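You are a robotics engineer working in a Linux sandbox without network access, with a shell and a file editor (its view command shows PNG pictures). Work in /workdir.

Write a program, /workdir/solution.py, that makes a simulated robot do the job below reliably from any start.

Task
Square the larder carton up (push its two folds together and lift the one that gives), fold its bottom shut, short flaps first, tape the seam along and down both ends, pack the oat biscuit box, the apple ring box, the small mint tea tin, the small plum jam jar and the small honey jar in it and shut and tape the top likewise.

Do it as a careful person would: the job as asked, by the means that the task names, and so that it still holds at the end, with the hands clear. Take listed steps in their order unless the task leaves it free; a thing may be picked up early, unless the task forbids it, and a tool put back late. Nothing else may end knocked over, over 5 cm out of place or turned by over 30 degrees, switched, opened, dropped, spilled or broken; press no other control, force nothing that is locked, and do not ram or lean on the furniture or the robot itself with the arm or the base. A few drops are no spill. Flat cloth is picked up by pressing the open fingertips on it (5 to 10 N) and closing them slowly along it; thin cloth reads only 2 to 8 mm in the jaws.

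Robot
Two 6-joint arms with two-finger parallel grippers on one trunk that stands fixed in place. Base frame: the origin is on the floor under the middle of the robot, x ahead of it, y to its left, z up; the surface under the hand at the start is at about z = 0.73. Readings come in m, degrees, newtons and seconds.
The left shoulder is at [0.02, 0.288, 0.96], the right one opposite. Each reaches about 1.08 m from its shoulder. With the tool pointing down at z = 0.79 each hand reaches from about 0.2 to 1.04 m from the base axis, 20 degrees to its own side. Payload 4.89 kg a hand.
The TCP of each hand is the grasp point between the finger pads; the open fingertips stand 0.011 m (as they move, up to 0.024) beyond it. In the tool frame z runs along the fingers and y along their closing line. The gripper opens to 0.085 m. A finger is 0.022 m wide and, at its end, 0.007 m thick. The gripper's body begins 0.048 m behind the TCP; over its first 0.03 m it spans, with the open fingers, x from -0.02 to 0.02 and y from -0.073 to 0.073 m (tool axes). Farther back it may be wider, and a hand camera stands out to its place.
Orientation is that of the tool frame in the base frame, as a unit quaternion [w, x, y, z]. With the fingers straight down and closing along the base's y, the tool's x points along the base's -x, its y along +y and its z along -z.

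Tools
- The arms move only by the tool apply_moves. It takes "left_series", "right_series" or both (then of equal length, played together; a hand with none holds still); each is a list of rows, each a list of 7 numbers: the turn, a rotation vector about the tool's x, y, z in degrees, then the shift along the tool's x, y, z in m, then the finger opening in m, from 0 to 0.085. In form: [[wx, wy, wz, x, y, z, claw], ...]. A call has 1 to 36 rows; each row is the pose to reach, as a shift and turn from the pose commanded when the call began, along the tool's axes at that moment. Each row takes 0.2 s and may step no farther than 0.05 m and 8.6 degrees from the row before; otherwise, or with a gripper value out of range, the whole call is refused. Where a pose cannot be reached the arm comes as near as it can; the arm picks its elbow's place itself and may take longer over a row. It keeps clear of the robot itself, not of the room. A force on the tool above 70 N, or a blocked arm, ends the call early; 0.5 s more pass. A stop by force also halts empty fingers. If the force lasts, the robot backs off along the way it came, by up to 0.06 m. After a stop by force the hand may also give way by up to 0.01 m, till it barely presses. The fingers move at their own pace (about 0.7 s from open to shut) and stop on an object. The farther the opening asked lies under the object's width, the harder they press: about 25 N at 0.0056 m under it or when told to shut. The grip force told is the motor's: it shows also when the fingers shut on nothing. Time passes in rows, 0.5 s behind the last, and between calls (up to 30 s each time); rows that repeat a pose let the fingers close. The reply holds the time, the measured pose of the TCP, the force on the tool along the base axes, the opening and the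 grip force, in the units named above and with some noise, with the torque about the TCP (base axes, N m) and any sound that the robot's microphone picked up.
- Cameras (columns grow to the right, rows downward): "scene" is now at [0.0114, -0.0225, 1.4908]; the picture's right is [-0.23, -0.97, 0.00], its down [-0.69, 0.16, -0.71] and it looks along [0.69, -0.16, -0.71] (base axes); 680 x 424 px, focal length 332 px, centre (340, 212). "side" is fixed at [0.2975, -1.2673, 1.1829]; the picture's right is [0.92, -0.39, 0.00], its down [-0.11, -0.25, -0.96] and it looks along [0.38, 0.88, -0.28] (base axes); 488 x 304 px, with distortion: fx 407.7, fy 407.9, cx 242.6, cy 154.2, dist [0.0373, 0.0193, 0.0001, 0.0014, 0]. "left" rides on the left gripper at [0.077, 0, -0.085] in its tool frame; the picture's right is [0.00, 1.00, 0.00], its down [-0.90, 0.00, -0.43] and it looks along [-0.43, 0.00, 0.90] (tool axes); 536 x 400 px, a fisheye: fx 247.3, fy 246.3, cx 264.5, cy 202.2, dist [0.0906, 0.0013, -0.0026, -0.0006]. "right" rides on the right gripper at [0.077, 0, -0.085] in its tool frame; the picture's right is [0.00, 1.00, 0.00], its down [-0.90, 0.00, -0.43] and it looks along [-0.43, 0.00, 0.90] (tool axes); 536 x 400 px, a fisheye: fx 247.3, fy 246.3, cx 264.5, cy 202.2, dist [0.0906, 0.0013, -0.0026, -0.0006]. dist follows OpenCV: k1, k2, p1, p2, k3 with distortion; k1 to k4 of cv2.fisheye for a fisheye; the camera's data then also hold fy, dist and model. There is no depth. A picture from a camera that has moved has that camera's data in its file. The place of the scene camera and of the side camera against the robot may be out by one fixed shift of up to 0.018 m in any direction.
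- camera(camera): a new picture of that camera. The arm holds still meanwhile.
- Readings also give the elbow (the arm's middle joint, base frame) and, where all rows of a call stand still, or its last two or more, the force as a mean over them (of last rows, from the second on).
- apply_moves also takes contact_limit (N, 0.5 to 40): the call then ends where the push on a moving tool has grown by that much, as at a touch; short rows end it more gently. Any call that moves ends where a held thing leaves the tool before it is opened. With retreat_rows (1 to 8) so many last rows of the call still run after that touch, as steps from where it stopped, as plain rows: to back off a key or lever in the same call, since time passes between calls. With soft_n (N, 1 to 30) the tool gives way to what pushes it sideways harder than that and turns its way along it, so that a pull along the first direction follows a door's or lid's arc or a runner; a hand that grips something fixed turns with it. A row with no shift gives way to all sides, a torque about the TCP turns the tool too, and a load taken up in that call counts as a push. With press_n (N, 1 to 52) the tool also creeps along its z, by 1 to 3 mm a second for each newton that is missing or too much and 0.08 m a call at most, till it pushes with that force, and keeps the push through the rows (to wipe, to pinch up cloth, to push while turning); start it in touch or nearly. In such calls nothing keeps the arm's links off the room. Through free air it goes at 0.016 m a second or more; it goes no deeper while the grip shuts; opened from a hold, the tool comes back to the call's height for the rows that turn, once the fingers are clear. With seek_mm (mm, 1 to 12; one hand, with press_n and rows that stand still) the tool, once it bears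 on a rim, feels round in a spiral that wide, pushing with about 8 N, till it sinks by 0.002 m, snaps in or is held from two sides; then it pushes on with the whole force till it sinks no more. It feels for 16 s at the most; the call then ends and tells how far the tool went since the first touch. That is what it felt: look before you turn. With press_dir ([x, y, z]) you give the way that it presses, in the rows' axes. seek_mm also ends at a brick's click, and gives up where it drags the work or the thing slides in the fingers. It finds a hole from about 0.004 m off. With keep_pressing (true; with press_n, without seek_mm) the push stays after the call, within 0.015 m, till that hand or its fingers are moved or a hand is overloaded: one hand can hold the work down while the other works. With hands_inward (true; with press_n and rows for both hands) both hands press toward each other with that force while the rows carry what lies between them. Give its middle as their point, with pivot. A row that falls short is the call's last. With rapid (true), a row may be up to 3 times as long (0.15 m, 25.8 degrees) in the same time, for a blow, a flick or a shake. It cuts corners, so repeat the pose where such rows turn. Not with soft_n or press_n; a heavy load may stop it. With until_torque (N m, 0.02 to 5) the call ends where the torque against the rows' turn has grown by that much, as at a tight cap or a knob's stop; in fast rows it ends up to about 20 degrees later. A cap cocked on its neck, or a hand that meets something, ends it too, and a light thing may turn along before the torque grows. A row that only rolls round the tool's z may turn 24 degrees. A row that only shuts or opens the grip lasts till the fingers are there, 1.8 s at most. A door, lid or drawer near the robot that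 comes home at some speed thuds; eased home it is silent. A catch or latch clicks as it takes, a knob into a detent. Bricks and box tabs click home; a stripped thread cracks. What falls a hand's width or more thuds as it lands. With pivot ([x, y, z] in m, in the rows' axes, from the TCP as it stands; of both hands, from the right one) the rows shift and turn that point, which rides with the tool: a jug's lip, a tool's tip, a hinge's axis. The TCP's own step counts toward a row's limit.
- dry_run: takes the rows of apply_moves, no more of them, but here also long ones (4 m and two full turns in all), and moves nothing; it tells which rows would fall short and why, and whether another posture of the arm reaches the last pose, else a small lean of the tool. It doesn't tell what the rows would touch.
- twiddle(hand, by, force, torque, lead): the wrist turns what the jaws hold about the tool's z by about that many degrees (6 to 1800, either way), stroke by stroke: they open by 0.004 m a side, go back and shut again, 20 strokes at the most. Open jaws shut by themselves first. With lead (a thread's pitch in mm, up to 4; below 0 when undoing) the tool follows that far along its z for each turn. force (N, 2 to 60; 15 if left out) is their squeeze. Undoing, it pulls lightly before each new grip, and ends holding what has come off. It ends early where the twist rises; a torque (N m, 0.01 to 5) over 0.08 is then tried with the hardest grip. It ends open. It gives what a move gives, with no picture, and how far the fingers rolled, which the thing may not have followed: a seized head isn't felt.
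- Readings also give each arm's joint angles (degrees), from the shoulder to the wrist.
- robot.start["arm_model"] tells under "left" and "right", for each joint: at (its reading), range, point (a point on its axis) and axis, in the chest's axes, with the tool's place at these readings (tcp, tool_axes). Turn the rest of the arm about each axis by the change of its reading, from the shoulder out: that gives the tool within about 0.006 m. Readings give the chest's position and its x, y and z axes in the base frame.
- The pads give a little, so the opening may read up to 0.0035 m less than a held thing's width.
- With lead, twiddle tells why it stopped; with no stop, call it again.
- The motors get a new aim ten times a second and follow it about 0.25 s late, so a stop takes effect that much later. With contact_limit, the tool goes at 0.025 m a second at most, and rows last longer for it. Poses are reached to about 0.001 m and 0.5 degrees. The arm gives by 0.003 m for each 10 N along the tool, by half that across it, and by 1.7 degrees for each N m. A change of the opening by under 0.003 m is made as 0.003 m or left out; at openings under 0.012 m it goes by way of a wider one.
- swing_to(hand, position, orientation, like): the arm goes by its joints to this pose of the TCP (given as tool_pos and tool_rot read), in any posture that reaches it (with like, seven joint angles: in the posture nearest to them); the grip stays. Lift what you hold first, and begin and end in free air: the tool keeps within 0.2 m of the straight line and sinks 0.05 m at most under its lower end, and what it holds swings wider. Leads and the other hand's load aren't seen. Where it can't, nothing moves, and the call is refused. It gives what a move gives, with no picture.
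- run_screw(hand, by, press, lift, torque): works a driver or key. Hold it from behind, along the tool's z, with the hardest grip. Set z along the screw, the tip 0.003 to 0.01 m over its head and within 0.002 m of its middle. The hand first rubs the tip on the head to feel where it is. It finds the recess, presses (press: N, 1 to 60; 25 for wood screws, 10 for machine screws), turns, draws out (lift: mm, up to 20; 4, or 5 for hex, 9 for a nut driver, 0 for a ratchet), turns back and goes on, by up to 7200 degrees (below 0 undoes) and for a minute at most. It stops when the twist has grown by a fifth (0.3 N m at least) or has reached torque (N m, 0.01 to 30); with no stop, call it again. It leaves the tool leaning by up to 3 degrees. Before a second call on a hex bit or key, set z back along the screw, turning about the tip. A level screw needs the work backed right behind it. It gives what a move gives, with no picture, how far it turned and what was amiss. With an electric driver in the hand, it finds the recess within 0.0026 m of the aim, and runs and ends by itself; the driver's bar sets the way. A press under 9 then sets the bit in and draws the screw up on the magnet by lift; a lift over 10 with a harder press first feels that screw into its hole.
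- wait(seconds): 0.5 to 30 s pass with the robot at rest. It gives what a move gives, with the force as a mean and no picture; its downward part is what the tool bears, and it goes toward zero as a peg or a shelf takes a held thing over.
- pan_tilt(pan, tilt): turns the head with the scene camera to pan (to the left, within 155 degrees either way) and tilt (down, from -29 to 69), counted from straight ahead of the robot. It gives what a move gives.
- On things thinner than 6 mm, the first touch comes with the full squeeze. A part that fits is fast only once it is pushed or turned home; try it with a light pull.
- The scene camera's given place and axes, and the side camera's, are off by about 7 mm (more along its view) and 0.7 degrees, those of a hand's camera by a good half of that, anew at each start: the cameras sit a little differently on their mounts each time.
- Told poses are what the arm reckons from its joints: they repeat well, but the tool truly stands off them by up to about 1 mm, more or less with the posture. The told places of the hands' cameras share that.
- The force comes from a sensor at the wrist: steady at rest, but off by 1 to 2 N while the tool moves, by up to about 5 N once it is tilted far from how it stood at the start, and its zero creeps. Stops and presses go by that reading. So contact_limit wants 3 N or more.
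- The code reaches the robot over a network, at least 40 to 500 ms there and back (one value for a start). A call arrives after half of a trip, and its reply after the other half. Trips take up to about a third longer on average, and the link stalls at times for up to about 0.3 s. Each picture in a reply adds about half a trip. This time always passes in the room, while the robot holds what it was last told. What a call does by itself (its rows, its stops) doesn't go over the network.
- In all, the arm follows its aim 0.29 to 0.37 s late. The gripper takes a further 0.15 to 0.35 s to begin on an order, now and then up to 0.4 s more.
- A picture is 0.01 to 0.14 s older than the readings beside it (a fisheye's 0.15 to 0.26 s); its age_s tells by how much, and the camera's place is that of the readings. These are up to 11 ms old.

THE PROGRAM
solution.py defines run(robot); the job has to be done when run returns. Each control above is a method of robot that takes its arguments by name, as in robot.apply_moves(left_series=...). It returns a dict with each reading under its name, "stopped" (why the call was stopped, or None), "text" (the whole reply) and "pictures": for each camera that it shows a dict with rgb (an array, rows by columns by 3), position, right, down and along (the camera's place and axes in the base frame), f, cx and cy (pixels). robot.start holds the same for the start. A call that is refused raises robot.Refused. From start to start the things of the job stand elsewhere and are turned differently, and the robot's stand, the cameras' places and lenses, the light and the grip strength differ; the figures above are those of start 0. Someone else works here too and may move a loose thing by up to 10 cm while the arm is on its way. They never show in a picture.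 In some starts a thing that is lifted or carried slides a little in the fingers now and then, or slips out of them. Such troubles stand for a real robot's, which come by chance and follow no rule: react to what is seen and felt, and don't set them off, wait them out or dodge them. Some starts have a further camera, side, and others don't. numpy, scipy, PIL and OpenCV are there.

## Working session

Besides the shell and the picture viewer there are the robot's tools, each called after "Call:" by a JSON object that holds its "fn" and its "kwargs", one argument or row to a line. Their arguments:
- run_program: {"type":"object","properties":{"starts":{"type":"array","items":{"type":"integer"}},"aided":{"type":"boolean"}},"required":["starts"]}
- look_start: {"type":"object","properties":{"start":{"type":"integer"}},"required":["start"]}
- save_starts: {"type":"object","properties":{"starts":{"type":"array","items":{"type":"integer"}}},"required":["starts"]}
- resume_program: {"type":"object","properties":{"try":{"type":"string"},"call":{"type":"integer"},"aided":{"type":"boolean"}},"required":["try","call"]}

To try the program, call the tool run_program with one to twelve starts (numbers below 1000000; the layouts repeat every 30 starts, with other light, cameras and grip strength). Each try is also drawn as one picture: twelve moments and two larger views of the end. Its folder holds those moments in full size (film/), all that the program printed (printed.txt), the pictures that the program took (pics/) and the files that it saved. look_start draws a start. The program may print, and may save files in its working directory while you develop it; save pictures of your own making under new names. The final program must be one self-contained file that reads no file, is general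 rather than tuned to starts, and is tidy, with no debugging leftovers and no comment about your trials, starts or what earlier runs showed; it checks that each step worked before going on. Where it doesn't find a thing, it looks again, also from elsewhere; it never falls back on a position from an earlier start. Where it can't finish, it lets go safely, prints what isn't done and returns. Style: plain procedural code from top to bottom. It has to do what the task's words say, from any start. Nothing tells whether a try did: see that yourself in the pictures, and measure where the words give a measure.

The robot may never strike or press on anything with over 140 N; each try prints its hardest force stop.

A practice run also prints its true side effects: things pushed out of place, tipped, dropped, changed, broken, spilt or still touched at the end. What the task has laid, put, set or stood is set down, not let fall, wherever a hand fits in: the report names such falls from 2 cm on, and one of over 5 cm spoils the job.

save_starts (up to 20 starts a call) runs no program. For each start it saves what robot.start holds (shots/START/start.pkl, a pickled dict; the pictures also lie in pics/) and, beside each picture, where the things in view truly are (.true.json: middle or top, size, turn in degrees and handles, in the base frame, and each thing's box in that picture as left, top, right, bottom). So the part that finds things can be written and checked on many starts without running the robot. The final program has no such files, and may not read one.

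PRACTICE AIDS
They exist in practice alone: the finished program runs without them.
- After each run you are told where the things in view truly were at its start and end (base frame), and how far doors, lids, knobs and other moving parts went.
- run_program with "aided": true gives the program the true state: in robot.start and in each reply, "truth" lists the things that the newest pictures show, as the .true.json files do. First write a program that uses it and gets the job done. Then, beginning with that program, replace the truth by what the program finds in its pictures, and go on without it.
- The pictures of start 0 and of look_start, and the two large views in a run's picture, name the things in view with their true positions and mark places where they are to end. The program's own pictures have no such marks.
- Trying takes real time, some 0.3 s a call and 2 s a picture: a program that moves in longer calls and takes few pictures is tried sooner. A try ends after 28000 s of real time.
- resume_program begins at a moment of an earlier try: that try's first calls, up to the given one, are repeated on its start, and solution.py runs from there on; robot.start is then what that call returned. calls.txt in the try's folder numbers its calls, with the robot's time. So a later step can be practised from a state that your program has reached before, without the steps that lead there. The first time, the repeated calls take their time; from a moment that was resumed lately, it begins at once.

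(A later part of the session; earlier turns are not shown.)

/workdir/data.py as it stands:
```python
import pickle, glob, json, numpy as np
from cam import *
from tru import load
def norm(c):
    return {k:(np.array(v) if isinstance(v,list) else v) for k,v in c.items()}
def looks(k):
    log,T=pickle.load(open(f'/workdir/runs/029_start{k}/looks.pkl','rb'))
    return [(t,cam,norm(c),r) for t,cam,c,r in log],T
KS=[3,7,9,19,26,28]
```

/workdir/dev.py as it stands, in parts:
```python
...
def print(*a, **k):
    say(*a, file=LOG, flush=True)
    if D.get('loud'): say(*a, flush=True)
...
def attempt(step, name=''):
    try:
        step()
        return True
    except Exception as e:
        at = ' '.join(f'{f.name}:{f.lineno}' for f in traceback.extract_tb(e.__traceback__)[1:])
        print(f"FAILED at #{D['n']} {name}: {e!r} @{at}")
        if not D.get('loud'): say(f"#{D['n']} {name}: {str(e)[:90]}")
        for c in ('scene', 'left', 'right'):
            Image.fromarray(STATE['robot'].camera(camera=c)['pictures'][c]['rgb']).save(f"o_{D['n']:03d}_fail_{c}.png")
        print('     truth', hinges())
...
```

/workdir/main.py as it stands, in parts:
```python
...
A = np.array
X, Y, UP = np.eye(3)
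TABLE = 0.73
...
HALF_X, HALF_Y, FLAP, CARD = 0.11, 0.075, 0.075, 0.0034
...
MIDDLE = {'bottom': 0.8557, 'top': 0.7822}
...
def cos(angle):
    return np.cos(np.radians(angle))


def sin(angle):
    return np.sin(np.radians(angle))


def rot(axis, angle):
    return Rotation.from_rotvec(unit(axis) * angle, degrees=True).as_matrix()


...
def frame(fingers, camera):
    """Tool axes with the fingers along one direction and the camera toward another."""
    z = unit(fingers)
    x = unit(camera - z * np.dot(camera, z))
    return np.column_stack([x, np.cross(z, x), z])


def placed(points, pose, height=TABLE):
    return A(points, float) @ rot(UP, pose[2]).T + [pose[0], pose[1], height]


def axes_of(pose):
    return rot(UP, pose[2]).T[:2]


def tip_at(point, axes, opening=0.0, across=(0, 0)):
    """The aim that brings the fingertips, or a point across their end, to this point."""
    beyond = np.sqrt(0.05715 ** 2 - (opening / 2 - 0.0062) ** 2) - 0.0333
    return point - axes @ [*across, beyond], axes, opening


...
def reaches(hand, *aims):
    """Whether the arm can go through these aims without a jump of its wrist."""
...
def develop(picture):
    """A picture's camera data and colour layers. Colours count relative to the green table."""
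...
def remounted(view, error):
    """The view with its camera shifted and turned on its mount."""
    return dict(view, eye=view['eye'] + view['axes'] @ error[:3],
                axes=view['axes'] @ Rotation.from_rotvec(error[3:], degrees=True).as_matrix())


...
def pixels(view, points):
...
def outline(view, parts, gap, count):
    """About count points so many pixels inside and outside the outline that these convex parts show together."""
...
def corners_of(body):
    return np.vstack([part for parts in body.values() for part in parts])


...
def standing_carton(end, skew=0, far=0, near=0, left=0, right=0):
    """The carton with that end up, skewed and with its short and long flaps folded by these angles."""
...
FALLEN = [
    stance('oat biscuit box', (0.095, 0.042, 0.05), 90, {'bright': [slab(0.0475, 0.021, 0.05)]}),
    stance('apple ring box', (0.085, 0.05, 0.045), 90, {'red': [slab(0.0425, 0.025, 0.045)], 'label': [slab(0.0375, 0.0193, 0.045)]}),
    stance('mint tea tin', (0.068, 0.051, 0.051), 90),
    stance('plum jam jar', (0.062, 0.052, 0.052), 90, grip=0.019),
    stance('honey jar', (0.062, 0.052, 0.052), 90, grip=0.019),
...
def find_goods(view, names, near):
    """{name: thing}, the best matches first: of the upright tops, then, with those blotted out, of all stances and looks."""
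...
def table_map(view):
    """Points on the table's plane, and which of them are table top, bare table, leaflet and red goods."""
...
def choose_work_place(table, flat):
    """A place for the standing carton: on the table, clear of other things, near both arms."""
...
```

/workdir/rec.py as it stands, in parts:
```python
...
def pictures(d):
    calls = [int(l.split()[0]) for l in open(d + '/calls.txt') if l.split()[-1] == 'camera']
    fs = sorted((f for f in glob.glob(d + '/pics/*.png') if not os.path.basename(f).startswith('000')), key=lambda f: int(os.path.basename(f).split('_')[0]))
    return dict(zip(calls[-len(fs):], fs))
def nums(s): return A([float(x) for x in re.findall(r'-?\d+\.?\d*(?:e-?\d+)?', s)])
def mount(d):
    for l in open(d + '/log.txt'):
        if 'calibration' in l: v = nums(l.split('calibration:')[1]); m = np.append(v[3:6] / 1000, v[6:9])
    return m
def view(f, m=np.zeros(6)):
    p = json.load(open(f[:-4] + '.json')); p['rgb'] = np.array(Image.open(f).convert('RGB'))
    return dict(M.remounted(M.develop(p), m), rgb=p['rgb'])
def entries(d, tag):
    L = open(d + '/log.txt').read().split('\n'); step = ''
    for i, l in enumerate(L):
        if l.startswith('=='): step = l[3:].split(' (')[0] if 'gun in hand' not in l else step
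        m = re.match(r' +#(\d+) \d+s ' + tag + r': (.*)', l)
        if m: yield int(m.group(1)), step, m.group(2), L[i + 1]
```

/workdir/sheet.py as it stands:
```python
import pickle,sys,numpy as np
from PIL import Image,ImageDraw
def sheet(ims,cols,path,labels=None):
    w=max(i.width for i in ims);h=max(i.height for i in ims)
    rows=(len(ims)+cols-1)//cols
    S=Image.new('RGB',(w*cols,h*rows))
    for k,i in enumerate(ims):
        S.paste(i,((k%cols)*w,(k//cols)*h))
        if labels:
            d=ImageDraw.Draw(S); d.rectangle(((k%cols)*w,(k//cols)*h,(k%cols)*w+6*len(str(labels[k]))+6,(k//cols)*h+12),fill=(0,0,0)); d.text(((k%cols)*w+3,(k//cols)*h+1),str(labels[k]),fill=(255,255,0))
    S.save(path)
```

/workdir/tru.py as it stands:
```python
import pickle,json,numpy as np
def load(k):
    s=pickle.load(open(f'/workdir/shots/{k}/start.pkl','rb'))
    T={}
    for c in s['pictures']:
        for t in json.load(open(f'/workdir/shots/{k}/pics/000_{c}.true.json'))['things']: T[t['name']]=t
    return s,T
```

View /tmp/v.png

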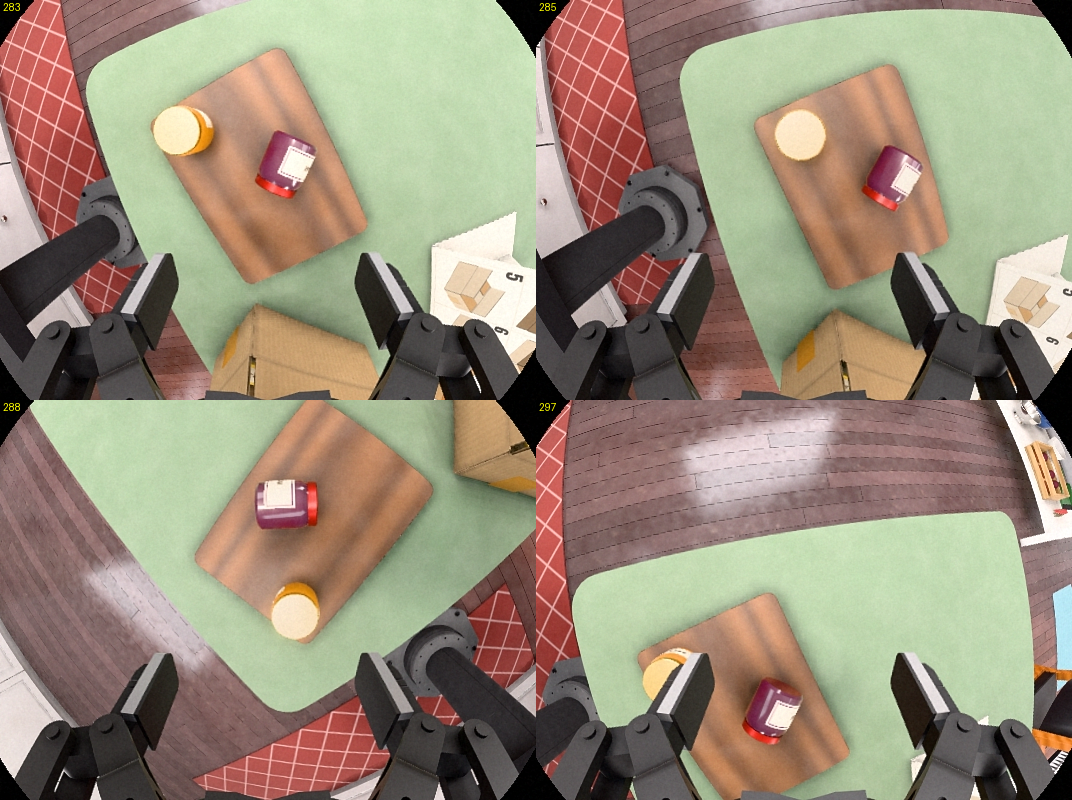

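```bash
cd /workdir; cat > /tmp/m.py <<'E'
import sys; sys.path.insert(0,'/workdir')
import numpy as np, pickle, main as M
from main import *
from tru import load
from data import norm
C=pickle.load(open('coarse.pkl','rb'))
def ok(pose, tilt, py, pz=0, leans=range(0,85,5), aheads=(0.036,0.01,-0.02)):
    ex,ey=axes_of(pose); shut=standing_carton('bottom',0,90,90,90,90)
    pivot=A([0,py,MIDDLE['bottom']-TABLE+pz]); corners=corners_of(shut)-pivot
    def clamp(share,gap,lift,ahead,lean):
        height=lift-(corners@rot(X,-90*share).T)[:,2].min()
        centre=placed([0,np.interp(share,[0,1],[pivot[1],ahead]),height],pose)
        still=rot(ex,lean)@frame(-sin(tilt)*ex-cos(tilt)*UP,ex)
        return tip_at(centre+(HALF_X+CARD+gap)*ex,still,0,(-0.011,0))
    for a,l in product(aheads,leans):
        if reaches('right',*[clamp(s,g,0.02,a,l) for s,g in ((0,.018),(.4,0),(1,.012))]): return a,l
def margin(p,*a,**k):
    for dx in np.arange(0.1,-0.1,-0.004):
        r=ok(p+[dx,0,0],*a,**k)
        if r: return round(dx,3),r
p=A([0.89,-0.34,-45.])
for a in ((28,-.02),(24,-.02),(28,-.04),(24,-.04)): print(a,margin(p,*a))
print('yaw-50',margin(p+[0,0,-5],28,-.02),margin(p+[0,0,-10],28,-.02), 'y+3',margin(p+[0,.03,0],28,-.02))
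edges=[]
for k in range(30):
    s,T=load(k); t=table_map(develop(norm(s['pictures']['scene']))); w=choose_work_place(t,C[k][0])
    col=t['grid'][t['top']]; e=col[np.abs(col[:,1]-w[1])<0.03][:,0].min()
    edges.append(e); print(k,round(e,2),w[:2].round(2),margin(w,28,-.02)[0],end=' | ')
print(); print(np.sort(edges).round(2))
E
python /tmp/m.py
```

```text
(28, -0.02) (np.float64(0.004), (-0.02, 65))
(24, -0.02) (np.float64(0.036), (-0.02, 70))
(28, -0.04) (np.float64(0.012), (-0.02, 65))
(24, -0.04) (np.float64(0.04), (-0.02, 70))
yaw-50 (np.float64(0.032), (-0.02, 70)) (np.float64(0.084), (-0.02, 70)) y+3 (np.float64(0.02), (-0.02, 70))
0 0.58 [ 0.73 -0.27] 0.1 | 1 0.67 [ 0.82 -0.21] 0.1 | 2 0.64 [ 0.79 -0.18] 0.1 | 3 0.7 [ 0.85 -0.18] 0.096 | 4 0.49 [ 0.64 -0.19] 0.1 | 5 0.63 [ 0.78 -0.28] 0.1 | 6 0.59 [ 0.74 -0.17] 0.1 | 7 0.73 [ 0.88 -0.35] 0.012 | 8 0.62 [ 0.77 -0.23] 0.1 | 9 0.57 [ 0.72 -0.19] 0.1 | 10 0.62 [ 0.77 -0.27] 0.1 | 11 0.59 [ 0.74 -0.25] 0.1 | 12 0.59 [ 0.74 -0.35] 0.1 | 13 0.61 [ 0.76 -0.19] 0.1 | 14 0.62 [ 0.77 -0.31] 0.1 | 15 0.63 [ 0.78 -0.25] 0.1 | 16 0.6 [ 0.75 -0.22] 0.1 | 17 0.69 [ 0.84 -0.24] 0.068 | 18 0.6 [ 0.75 -0.27] 0.1 | 19 0.59 [ 0.74 -0.27] 0.1 | 20 0.65 [ 0.8  -0.28] 0.1 | 21 0.69 [ 0.84 -0.17] 0.1 | 22 0.69 [ 0.84 -0.24] 0.068 | 23 0.63 [ 0.78 -0.14] 0.1 | 24 0.63 [ 0.78 -0.3 ] 0.1 | 25 0.53 [ 0.68 -0.26] 0.1 | 26 0.75 [ 0.9 -0.3] 0.012 | 27 0.63 [ 0.78 -0.21] 0.1 | 28 0.57 [ 0.73 -0.25] 0.1 | 29 0.64 [ 0.79 -0.18] 0.1 | 
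[0.49 0.53 0.57 0.57 0.58 0.59 0.59 0.59 0.59 0.6  0.6  0.61 0.62 0.62
 0.62 0.63 0.63 0.63 0.63 0.63 0.64 0.64 0.65 0.67 0.69 0.69 0.69 0.7
 0.73 0.75]
```

```bash
cd /workdir; cat > /tmp/s.py <<'E'
import sys; sys.path.insert(0,'/workdir')
import rec, numpy as np, pickle, main as M, cv2
from PIL import Image
from sheet import sheet
def crop(v, pose, body, stand):
    c,r=M.pixels(v,M.placed([[0,0,0.03]],pose)); c,r=int(c[0]),int(r[0])
    out=[]
    for im in (v['rgb'], np.dstack([v['goods']*255]*3).astype(np.uint8), np.dstack([255-v['label']*255]*3).astype(np.uint8)):
        im=cv2.resize(cv2.getRectSubPix(im,(90,90),(c,r)),None,fx=2,fy=2,interpolation=cv2.INTER_NEAREST)
        a,b=M.pixels(v,sum(M.outline(v,[M.placed(body,pose,M.TABLE+stand)],0.5,60))/2)
        for x,y in zip(a,b): cv2.circle(im,(int((x-c+45)*2),int((y-r+45)*2)),0,(0,255,255),-1)
        out.append(Image.fromarray(im))
    return out
ims=[]
d='runs/062_start13'; P=rec.pictures(d); m=rec.mount(d)
for n in (285,297):
    v=rec.view(P[n],m); ims+=crop(v,[0.8089,0.1431,50.3],M.FALLEN[3]['looks'][0]['goods'][0],0.01)
for k in (2,18,19):
    log,m,c=pickle.load(open(f'runs/061_start{k}/laid.pkl','rb'))
    p,t=log[-1]; v=dict(M.remounted(M.develop(p),m),rgb=p['rgb'])
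    f=M.find_goods(v,list(M.PLACES),v['eye']+v['axes'][:,2]*0.26)
    for n,g in f.items():
        if g['size'][2]!=[w for w in M.UPRIGHT if w['name']==n][0]['size'][2]:
            print(k,n,g['score']); ims+=crop(v,g['pose'],g['looks'][-1]['goods'][0],g['stand'])
sheet(ims,6,'/tmp/v.png')
E
python /tmp/s.py
```

```text
Traceback (most recent call last):
  File "/tmp/s.py", line 21, in <module>
    f=M.find_goods(v,list(M.PLACES),v['eye']+v['axes'][:,2]*0.26)
  File "/workdir/main.py", line 501, in find_goods
    if thing['score'] > least and not taken and distance_to(STATE['table']['top'], thing['pose']) < 0.03:
                                                            ~~~~~^^^^^^^^^
KeyError: 'table'
```

View /tmp/v.png

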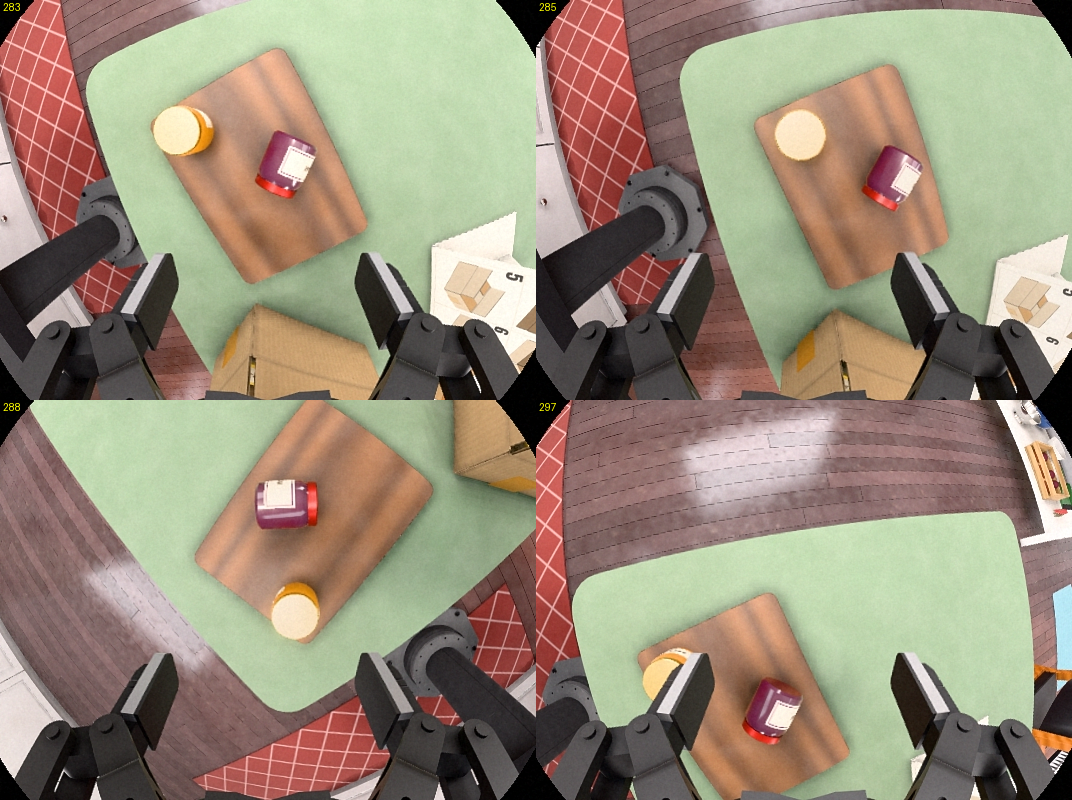

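```bash
cd /workdir; sed -i "s/^ims=\[\]/ims=[]; M.STATE['table']={'top':np.ones((100,160),bool)}/" /tmp/s.py; python /tmp/s.py
```

```text
19 plum jam jar 0.9594577
19 oat biscuit box 0.7439868
```

View /tmp/v.png

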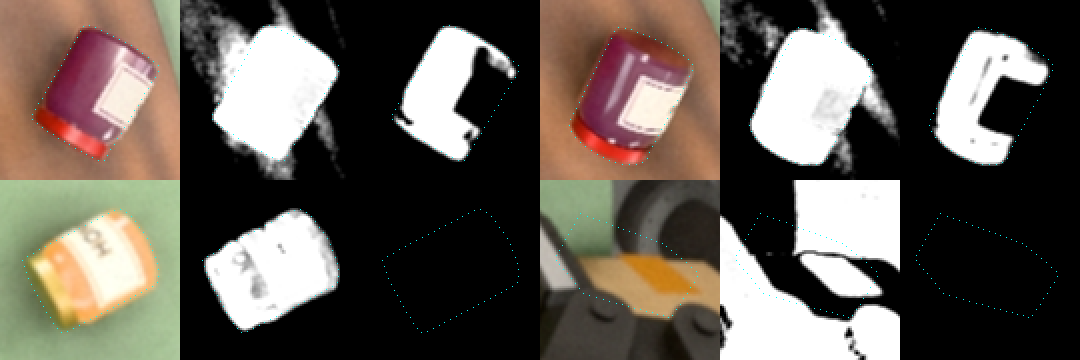

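```bash
cd /workdir; cat > t_hues.py <<'E'
import sys, glob, re, pickle, rec, numpy as np, main as M, cv2
A=np.array
def logs(rgb):
    rgb=np.log(cv2.GaussianBlur(rgb.astype(np.float32),(0,0),0.7)+4)
    red,blue,light=rgb[...,0]-rgb[...,1],rgb[...,2]-rgb[...,1],rgb[...,1]
    green=(red<0.02)&(red>-0.3)&(blue<-0.12)&(blue>-0.45)&(light>3.6)
    u=[np.median(l[green]) for l in (red,blue,light)]
    return np.dstack([red-u[0],blue-u[1],light-u[2]])
def mask(v,pts,gap):
    o=M.outline(v,[pts],abs(gap),60)[int(gap>0)]
    return cv2.fillConvexPoly(np.zeros(v['rgb'].shape[:2],np.uint8),cv2.convexHull(np.column_stack(M.pixels(v,o)).astype(np.int32)),1)>0
FULL={n[:5]:n for n in M.PLACES}; W={w['name']:w for w in M.UPRIGHT}
data={}
for d in sorted(glob.glob('runs/062_*')+glob.glob('runs/057_*')+glob.glob('runs/055_*')):
    P=rec.pictures(d); m=rec.mount(d); seen=0
    for n,step,text,nxt in rec.entries(d,'close look'):
        name=next(x for x in M.PLACES if x in text)
        if 'right' not in P.get(n,''): continue
        t=rec.nums(nxt.split(name)[1]) if name in nxt else None
        if t is None: continue
        v=rec.view(P[n],m); L=logs(v['rgb'])
        st=0.01*(t[2]-0.73-W[name]['size'][2]/2>0.005)
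        pts=M.placed(W[name]['looks'][1]['goods'][0],[t[0],t[1],t[3]],M.TABLE+st)
        top=M.placed(M.corners_of(W[name]['looks'][0]),[t[0],t[1],t[3]],M.TABLE+st)
        mi=mask(v,pts,-4); mt=mask(v,top,3)
        data.setdefault(name+' side',[]).append(L[mi&~mt][::3]); data.setdefault(name+' top',[]).append(L[mask(v,top,-4)][::5])
        if 'honey' in name: data.setdefault('ring',[]).append(L[mask(v,pts,14)&~mask(v,pts,6)][::3])
pickle.dump(data,open('/tmp/hues.pkl','wb'))
E
python t_hues.py; cat > /tmp/s.py <<'E'
import pickle,numpy as np,cv2,sys
sys.path.insert(0,'/workdir')
from PIL import Image
from sheet import sheet
D=pickle.load(open('/tmp/hues.pkl','rb')); ims=[];lab=[]
for k in sorted(D):
    p=np.vstack(D[k]); im=np.zeros((260,260,3),np.uint8)+40
    for g in np.arange(-2,2.1,.5):
        c=int(100+g*70); r=int(100-g*70)
        if 0<=c<260: im[:,c]=110 if g==0 else 70
        if 0<=r<260: im[r]=110 if g==0 else 70
    c=(100+p[:,0]*70).astype(int).clip(0,259); r=(100-p[:,1]*70).astype(int).clip(0,259)
    col=cv2.applyColorMap(((p[:,2]+1.2)/1.8*255).clip(0,255).astype(np.uint8)[:,None],cv2.COLORMAP_JET)[:,0,::-1]
    im[r,c]=col; ims.append(Image.fromarray(im)); lab.append(k)
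    print(k,len(D[k]),np.percentile(p,[10,50,90],axis=0).T.round(2).tolist())
sheet(ims,4,'/tmp/v.png',lab)
E
python /tmp/s.py
```

```text
apple ring box side 29 [[1.02, 1.2, 1.29], [-0.87, -0.44, -0.23], [-1.44, -1.2, -0.88]]
apple ring box top 29 [[0.13, 0.21, 0.89], [0.02, 0.13, 0.17], [-0.42, 0.16, 0.41]]
honey jar side 24 [[0.17, 0.49, 0.57], [-2.2, -1.15, 0.1], [-0.44, -0.2, 0.11]]
honey jar top 24 [[0.21, 0.28, 0.31], [-0.38, -0.25, -0.05], [0.12, 0.2, 0.33]]
mint tea tin side 27 [[-0.38, -0.07, 0.2], [-0.38, -0.22, 0.03], [-0.54, -0.27, 0.13]]
mint tea tin top 27 [[0.14, 0.29, 0.32], [-0.44, -0.28, -0.01], [-0.08, 0.13, 0.31]]
oat biscuit box side 27 [[0.27, 0.29, 0.35], [-1.66, -0.8, -0.65], [-0.85, -0.17, 0.09]]
oat biscuit box top 27 [[0.13, 0.17, 0.25], [-0.16, 0.12, 0.15], [0.14, 0.31, 0.42]]
plum jam jar side 25 [[0.16, 0.62, 1.47], [-0.09, 0.13, 0.7], [-2.01, -1.24, 0.1]]
plum jam jar top 25 [[0.99, 1.43, 1.77], [-0.54, 0.02, 0.18], [-1.41, -0.93, -0.55]]
ring 24 [[-0.0, 0.39, 0.48], [-0.16, -0.03, 0.01], [-0.66, -0.32, 0.03]]
```

View /tmp/v.png

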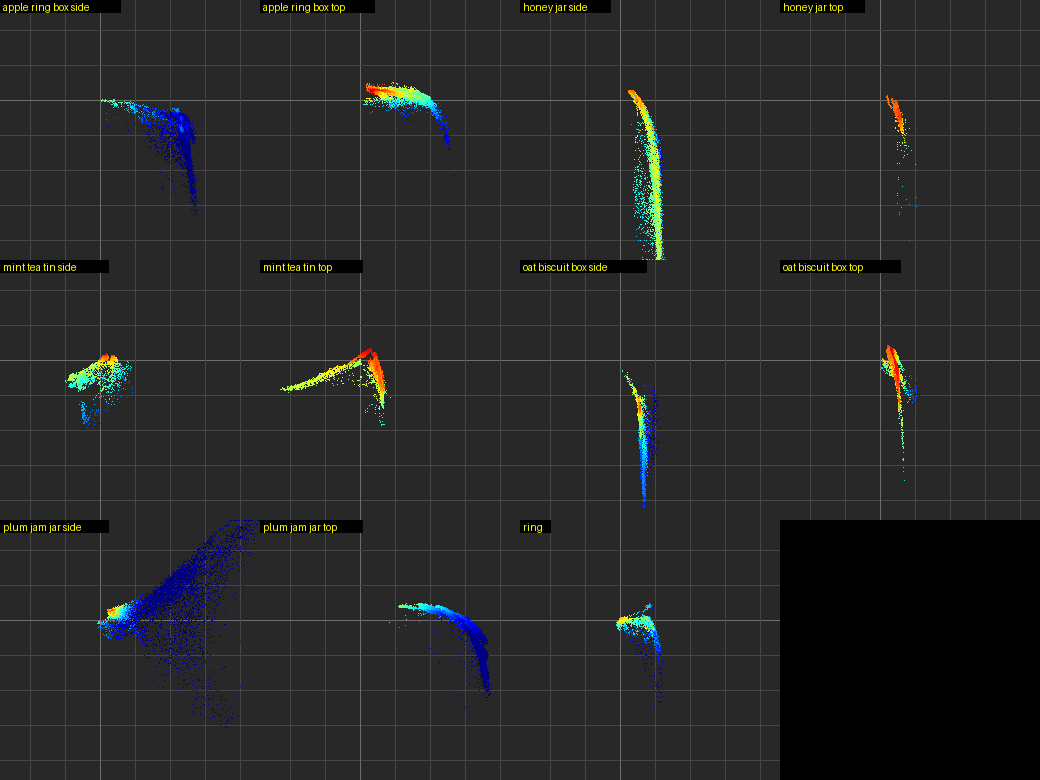

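```bash
cd /workdir; cat exp_lay.py; cat ed.py; tail -5 runs/061_start19/log.txt | cut -c1-200; cat > /tmp/s.py <<'E'
import sys; sys.path.insert(0,'/workdir')
import rec, numpy as np, main as M, cv2
src=open('t_hues.py').read().split('FULL=')[0]; exec(src)
d='runs/062_start13'; P=rec.pictures(d); m=rec.mount(d)
for n in (285,297):
    v=rec.view(P[n],m); L=logs(v['rgb']); pts=M.placed(M.FALLEN[3]['looks'][0]['goods'][0],[0.8089,0.1431,50.3],0.74)
    r=mask(v,pts,12)&~mask(v,pts,4); p=L[r&(v['goods']>0.5)]
    print(np.percentile(np.column_stack([p,p[:,1]-0.25*p[:,2]]),[5,50,95],axis=0).T.round(2).tolist())
    p=L[mask(v,pts,-2)&(L[...,0]<0.62)]
    print(' in',np.percentile(np.column_stack([p,p[:,1]-0.25*p[:,2]]),[5,25,50,75,95],axis=0).T.round(2).tolist())
E
python /tmp/s.py
```

```text
import sys
sys.path.insert(0, '/workdir')
import dev, pickle
from main import *

def run(robot):
    dev.start(robot)
    dev.steps('pack the oat biscuit box')
    find_carton(partial(standing_carton, 'top'))
    names = list(GOODS)
    goods = look_at_goods(names)
    table = table_map(next(scene_views()))
    spots = table['grid'][::2, ::2].reshape(-1, 3)
    spots = spots[(distance_to(~table['bare'], spots) > 0.07) & (np.linalg.norm(spots - BASE['right'], axis=1) < 0.9)]
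    used = []
    def lay(name, on_board):
        pose, stand, _ = goods[name]
        blocks = blocks_around(goods, name)
        for hand in ('right', 'left'):
            for yaw, lean in grasps(hand, name, pose, stand, (-42, 42), blocks):
                g = grasp_of(name, pose, stand, yaw, lean)
                centre = placed([0, 0, stand + GOODS[name][2] / 2], pose)
                turn = rot(g[1][:, 1], 90 * np.sign(lean))
                cands = [placed([0, 0, stand], pose)] if on_board else sorted((s for s in spots if all(np.linalg.norm(s - u) > 0.11 for u in used)), key=lambda s: np.linalg.norm(s[:2] - pose[:2]))[:40]
                for s in cands:
                    aim = s + UP * GOODS[name][1] / 2 + turn @ (g[0] - centre), turn @ g[1], g[2]
                    if reaches(hand, aim, shifted(aim, 0.1 * UP)) and room(aim, blocks) > 0.01:
                        pick(hand, name, pose, stand, yaw, lean)
                        set_down(hand, name, (*aim[:2], STATE[hand][2]))
                        park('left'); used.append(s); goods[name] = A([*s[:2], 0]), 0, 1
                        return
        dev.print('no way', name)
    def tumble(name):
        pose, stand, _ = goods[name]
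        blocks = blocks_around(goods, name)
        for hand in ('right', 'left'):
            for yaw, lean in grasps(hand, name, pose, stand, (0, -10, 10), blocks):
                g = grasp_of(name, pose, stand, yaw, lean)
                for s, sign in product(sorted((s for s in spots if all(np.linalg.norm(s - u) > 0.15 for u in used)), key=lambda s: np.linalg.norm(s[:2] - pose[:2]))[:60], (1, -1)):
                    turn = rot(level(g[1][:, 0]), 58 * sign)
                    aim = s + UP * 0.046, turn @ g[1], g[2]
                    if reaches(hand, aim, shifted(aim, 0.1 * UP)) and room(aim, blocks) > 0.03:
                        pick(hand, name, pose, stand, yaw, lean)
                        travel(hand, (aim[0] + 0.04 * UP, aim[1], STATE[hand][2]))
                        nudge(hand, -0.06 * UP, step=0.003, touch=4)
                        STATE['put down'] = {}
                        set_jaws(hand, 0.075)
                        nudge(hand, -0.06 * aim[1][:, 2] + 0.01 * UP, step=0.01)
                        park('left'); used.append(s); goods[name] = A([*s[:2], 0]), 0, 1
                        return
        dev.print('no way', name)
    for n in names[:2]: dev.attempt(partial(tumble, n), n)
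    for n, b in (('mint tea tin', False), ('plum jam jar', True), ('honey jar', False)): dev.attempt(partial(lay, n, b), n)
    park('left', 'right')
    dev.checkpoint('laid')
    log = []
    for n in names:
        for sw, off in ((35, 0.0), (-80, 0.07)):
            look('right', placed([off, 0, 0.06], goods[n][0]), 0.26, sw)
            r = robot.camera(camera='right'); dev.D['n'] += 1
            log.append((r['pictures']['right'], r['truth']))
    pickle.dump((log, STATE['mount']['right'], STATE['carton']), open('laid.pkl', 'wb'))
def edit(path, *pairs):
    path = '/workdir/src/' + path + '.py' if '.' not in path else path
    s = open(path).read()
    for a, b in pairs:
        assert s.count(a) == 1, (path, s.count(a), a)
        s = s.replace(a, b)
    open(path, 'w').write(s)
def between(path, first, last, new):
    path = '/workdir/src/' + path + '.py' if '.' not in path else path
    s = open(path).read()
    assert s.count(first) == 1, (path, s.count(first), first)
    i = s.index(first); j = s.index(last, i + 1) if last else len(s)
    open(path, 'w').write(s[:i] + new + s[j:])
  #276 922s arrived: right [-0.0974 -0.4217 -0.4204] [0.1253 0.094 -0.0311] 
  #280 932s arrived: right [-0.6461 0.1964 -1.2] [0.0889 0.2028 -0.083] 
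  #284 943s arrived: right [-1.1 -0.4448 -1.8] [-0.088 0.0108 0.1555] 
  #288 955s arrived: right [0.4095 -0.2418 -0.3204] [0.0213 0.1045 0.2055] 
  #292 966s arrived: right [0.0557 -0.2881 -0.2204] [0.1229 -0.0731 0.0825] 
[[0.36, 0.39, 0.42], [-0.02, 0.02, 0.05], [-0.88, -0.68, -0.52], [0.17, 0.18, 0.23]]
 in [[0.15, 0.16, 0.23, 0.4, 0.58], [0.14, 0.15, 0.2, 0.28, 0.38], [-0.75, -0.43, -0.0, 0.15, 0.16], [0.1, 0.12, 0.2, 0.38, 0.56]]
[[0.38, 0.42, 0.48], [-0.09, -0.02, 0.01], [-1.13, -0.83, -0.73], [0.17, 0.19, 0.21]]
 in [[0.14, 0.16, 0.25, 0.47, 0.6], [0.13, 0.14, 0.21, 0.33, 0.4], [-0.93, -0.71, -0.16, 0.11, 0.13], [0.1, 0.11, 0.25, 0.49, 0.63]]
```

```bash
cd /workdir; for f in runs/0[4-6]*/log.txt; do grep -A3 "FAILED.*\(slipped\|not seen in the hand\)" $f | grep -v truth | cut -c1-150 | sed "s|^|$(echo $f | cut -d/ -f2) |" | grep "FAILED\|moved"; done | sed 's/FAILED at //; s/Failed(.it slipped out of the fingers.)//' | head -40; grep -L xxxx runs/05[3-7]*/log.txt runs/062*/log.txt | wc -l
```

```text
055_start17 #253 pack the plum jam jar:  @pack:1273 pick:1190 nudge:220 move:216 play:209
055_start17      moved plum jam jar by [-0.007 -0.001 0] to [0.859, 0.026, 0.771] 32.0 0
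057_start19 #121 tape the bottom:  @tape:1126 take_gun:909 move:216 play:209
057_start19      moved lue tape gun by [-0.068 -0.009 0] to [0.688, -0.605, 0.759] -10.0 0
057_start19      moved arder carton by [-0.011 0.012 0] to [0.772, -0.195, 0.856] 134.0 90
057_start3 #260 pack the mint tea tin:  @pack:1294 make_way:1278 move_to_bare_table:1268 set_down:1220 travel:25
057_start3      moved mint tea tin by [-0.012 -0.183 -0.019] to [0.945, -0.071, 0.755] 164.0 90
057_start9 #223 pack the apple ring box:  @pack:1293 put_in_carton:1241 travel:250 move:216 play:209
057_start9      moved ple ring box by [-0.023 -0.021 0] to [0.705, 0.186, 0.765] 95.0 0
061_start19 #241 plum jam jar:  @lay:29 set_down:1225 travel:250 move:216 play:209
061_start19      moved plum jam jar by [-0.051 -0.222 -0.015] to [0.745, -0.198, 0.756] 64.0 90
061_start19      moved arder carton by [-0.009 -0.015 0] to [0.664, -0.392, 0.783] -113.0 90
061_start19      moved plum jam jar by [-0.03 -0.062 0] to [0.715, -0.26, 0.756] -116.0 90
062_start13 #102 tape the bottom:  @tape:1172 take_gun:955 move:213 play:206
062_start13      moved lue tape gun by [-0.063 -0.019 0] to [0.712, -0.604, 0.759] -15.0 0
062_start13      moved arder carton by [-0.011 0.011 0] to [0.781, -0.119, 0.856] 134.0 90
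062_start13 #274 pack the plum jam jar:  @pack:1370 pack_first:1360 put_in_carton:1304 travel:247 move:213 play:2
062_start13      moved plum jam jar by [-0.007 -0.081 -0.005] to [0.8, 0.149, 0.766] 141.0 90
062_start13      moved plum jam jar by [0.008 -0.006 0] to [0.808, 0.143, 0.766] -39.0 90
062_start26 #232 pack the mint tea tin:  @pack:1370 pack_first:1363 make_way:1343 <genexpr>:1343 move_to_bare_tab
062_start26      moved mint tea tin by [0.091 0.042 -0.019] to [1.11, 0.092, 0.755] -166.0 90
062_start3 #230 pack the apple ring box:  @pack:1370 pack_first:1363 make_way:1343 <genexpr>:1343 move_to_bare_t
062_start3      moved ple ring box by [-0.076 -0.05 -0.01] to [0.76, 0.08, 0.755] 124.0 0
062_start3 #299 pack the plum jam jar:  @pack:1370 pack_first:1363 make_way:1343 <genexpr>:1343 move_to_bare_tab
51
```

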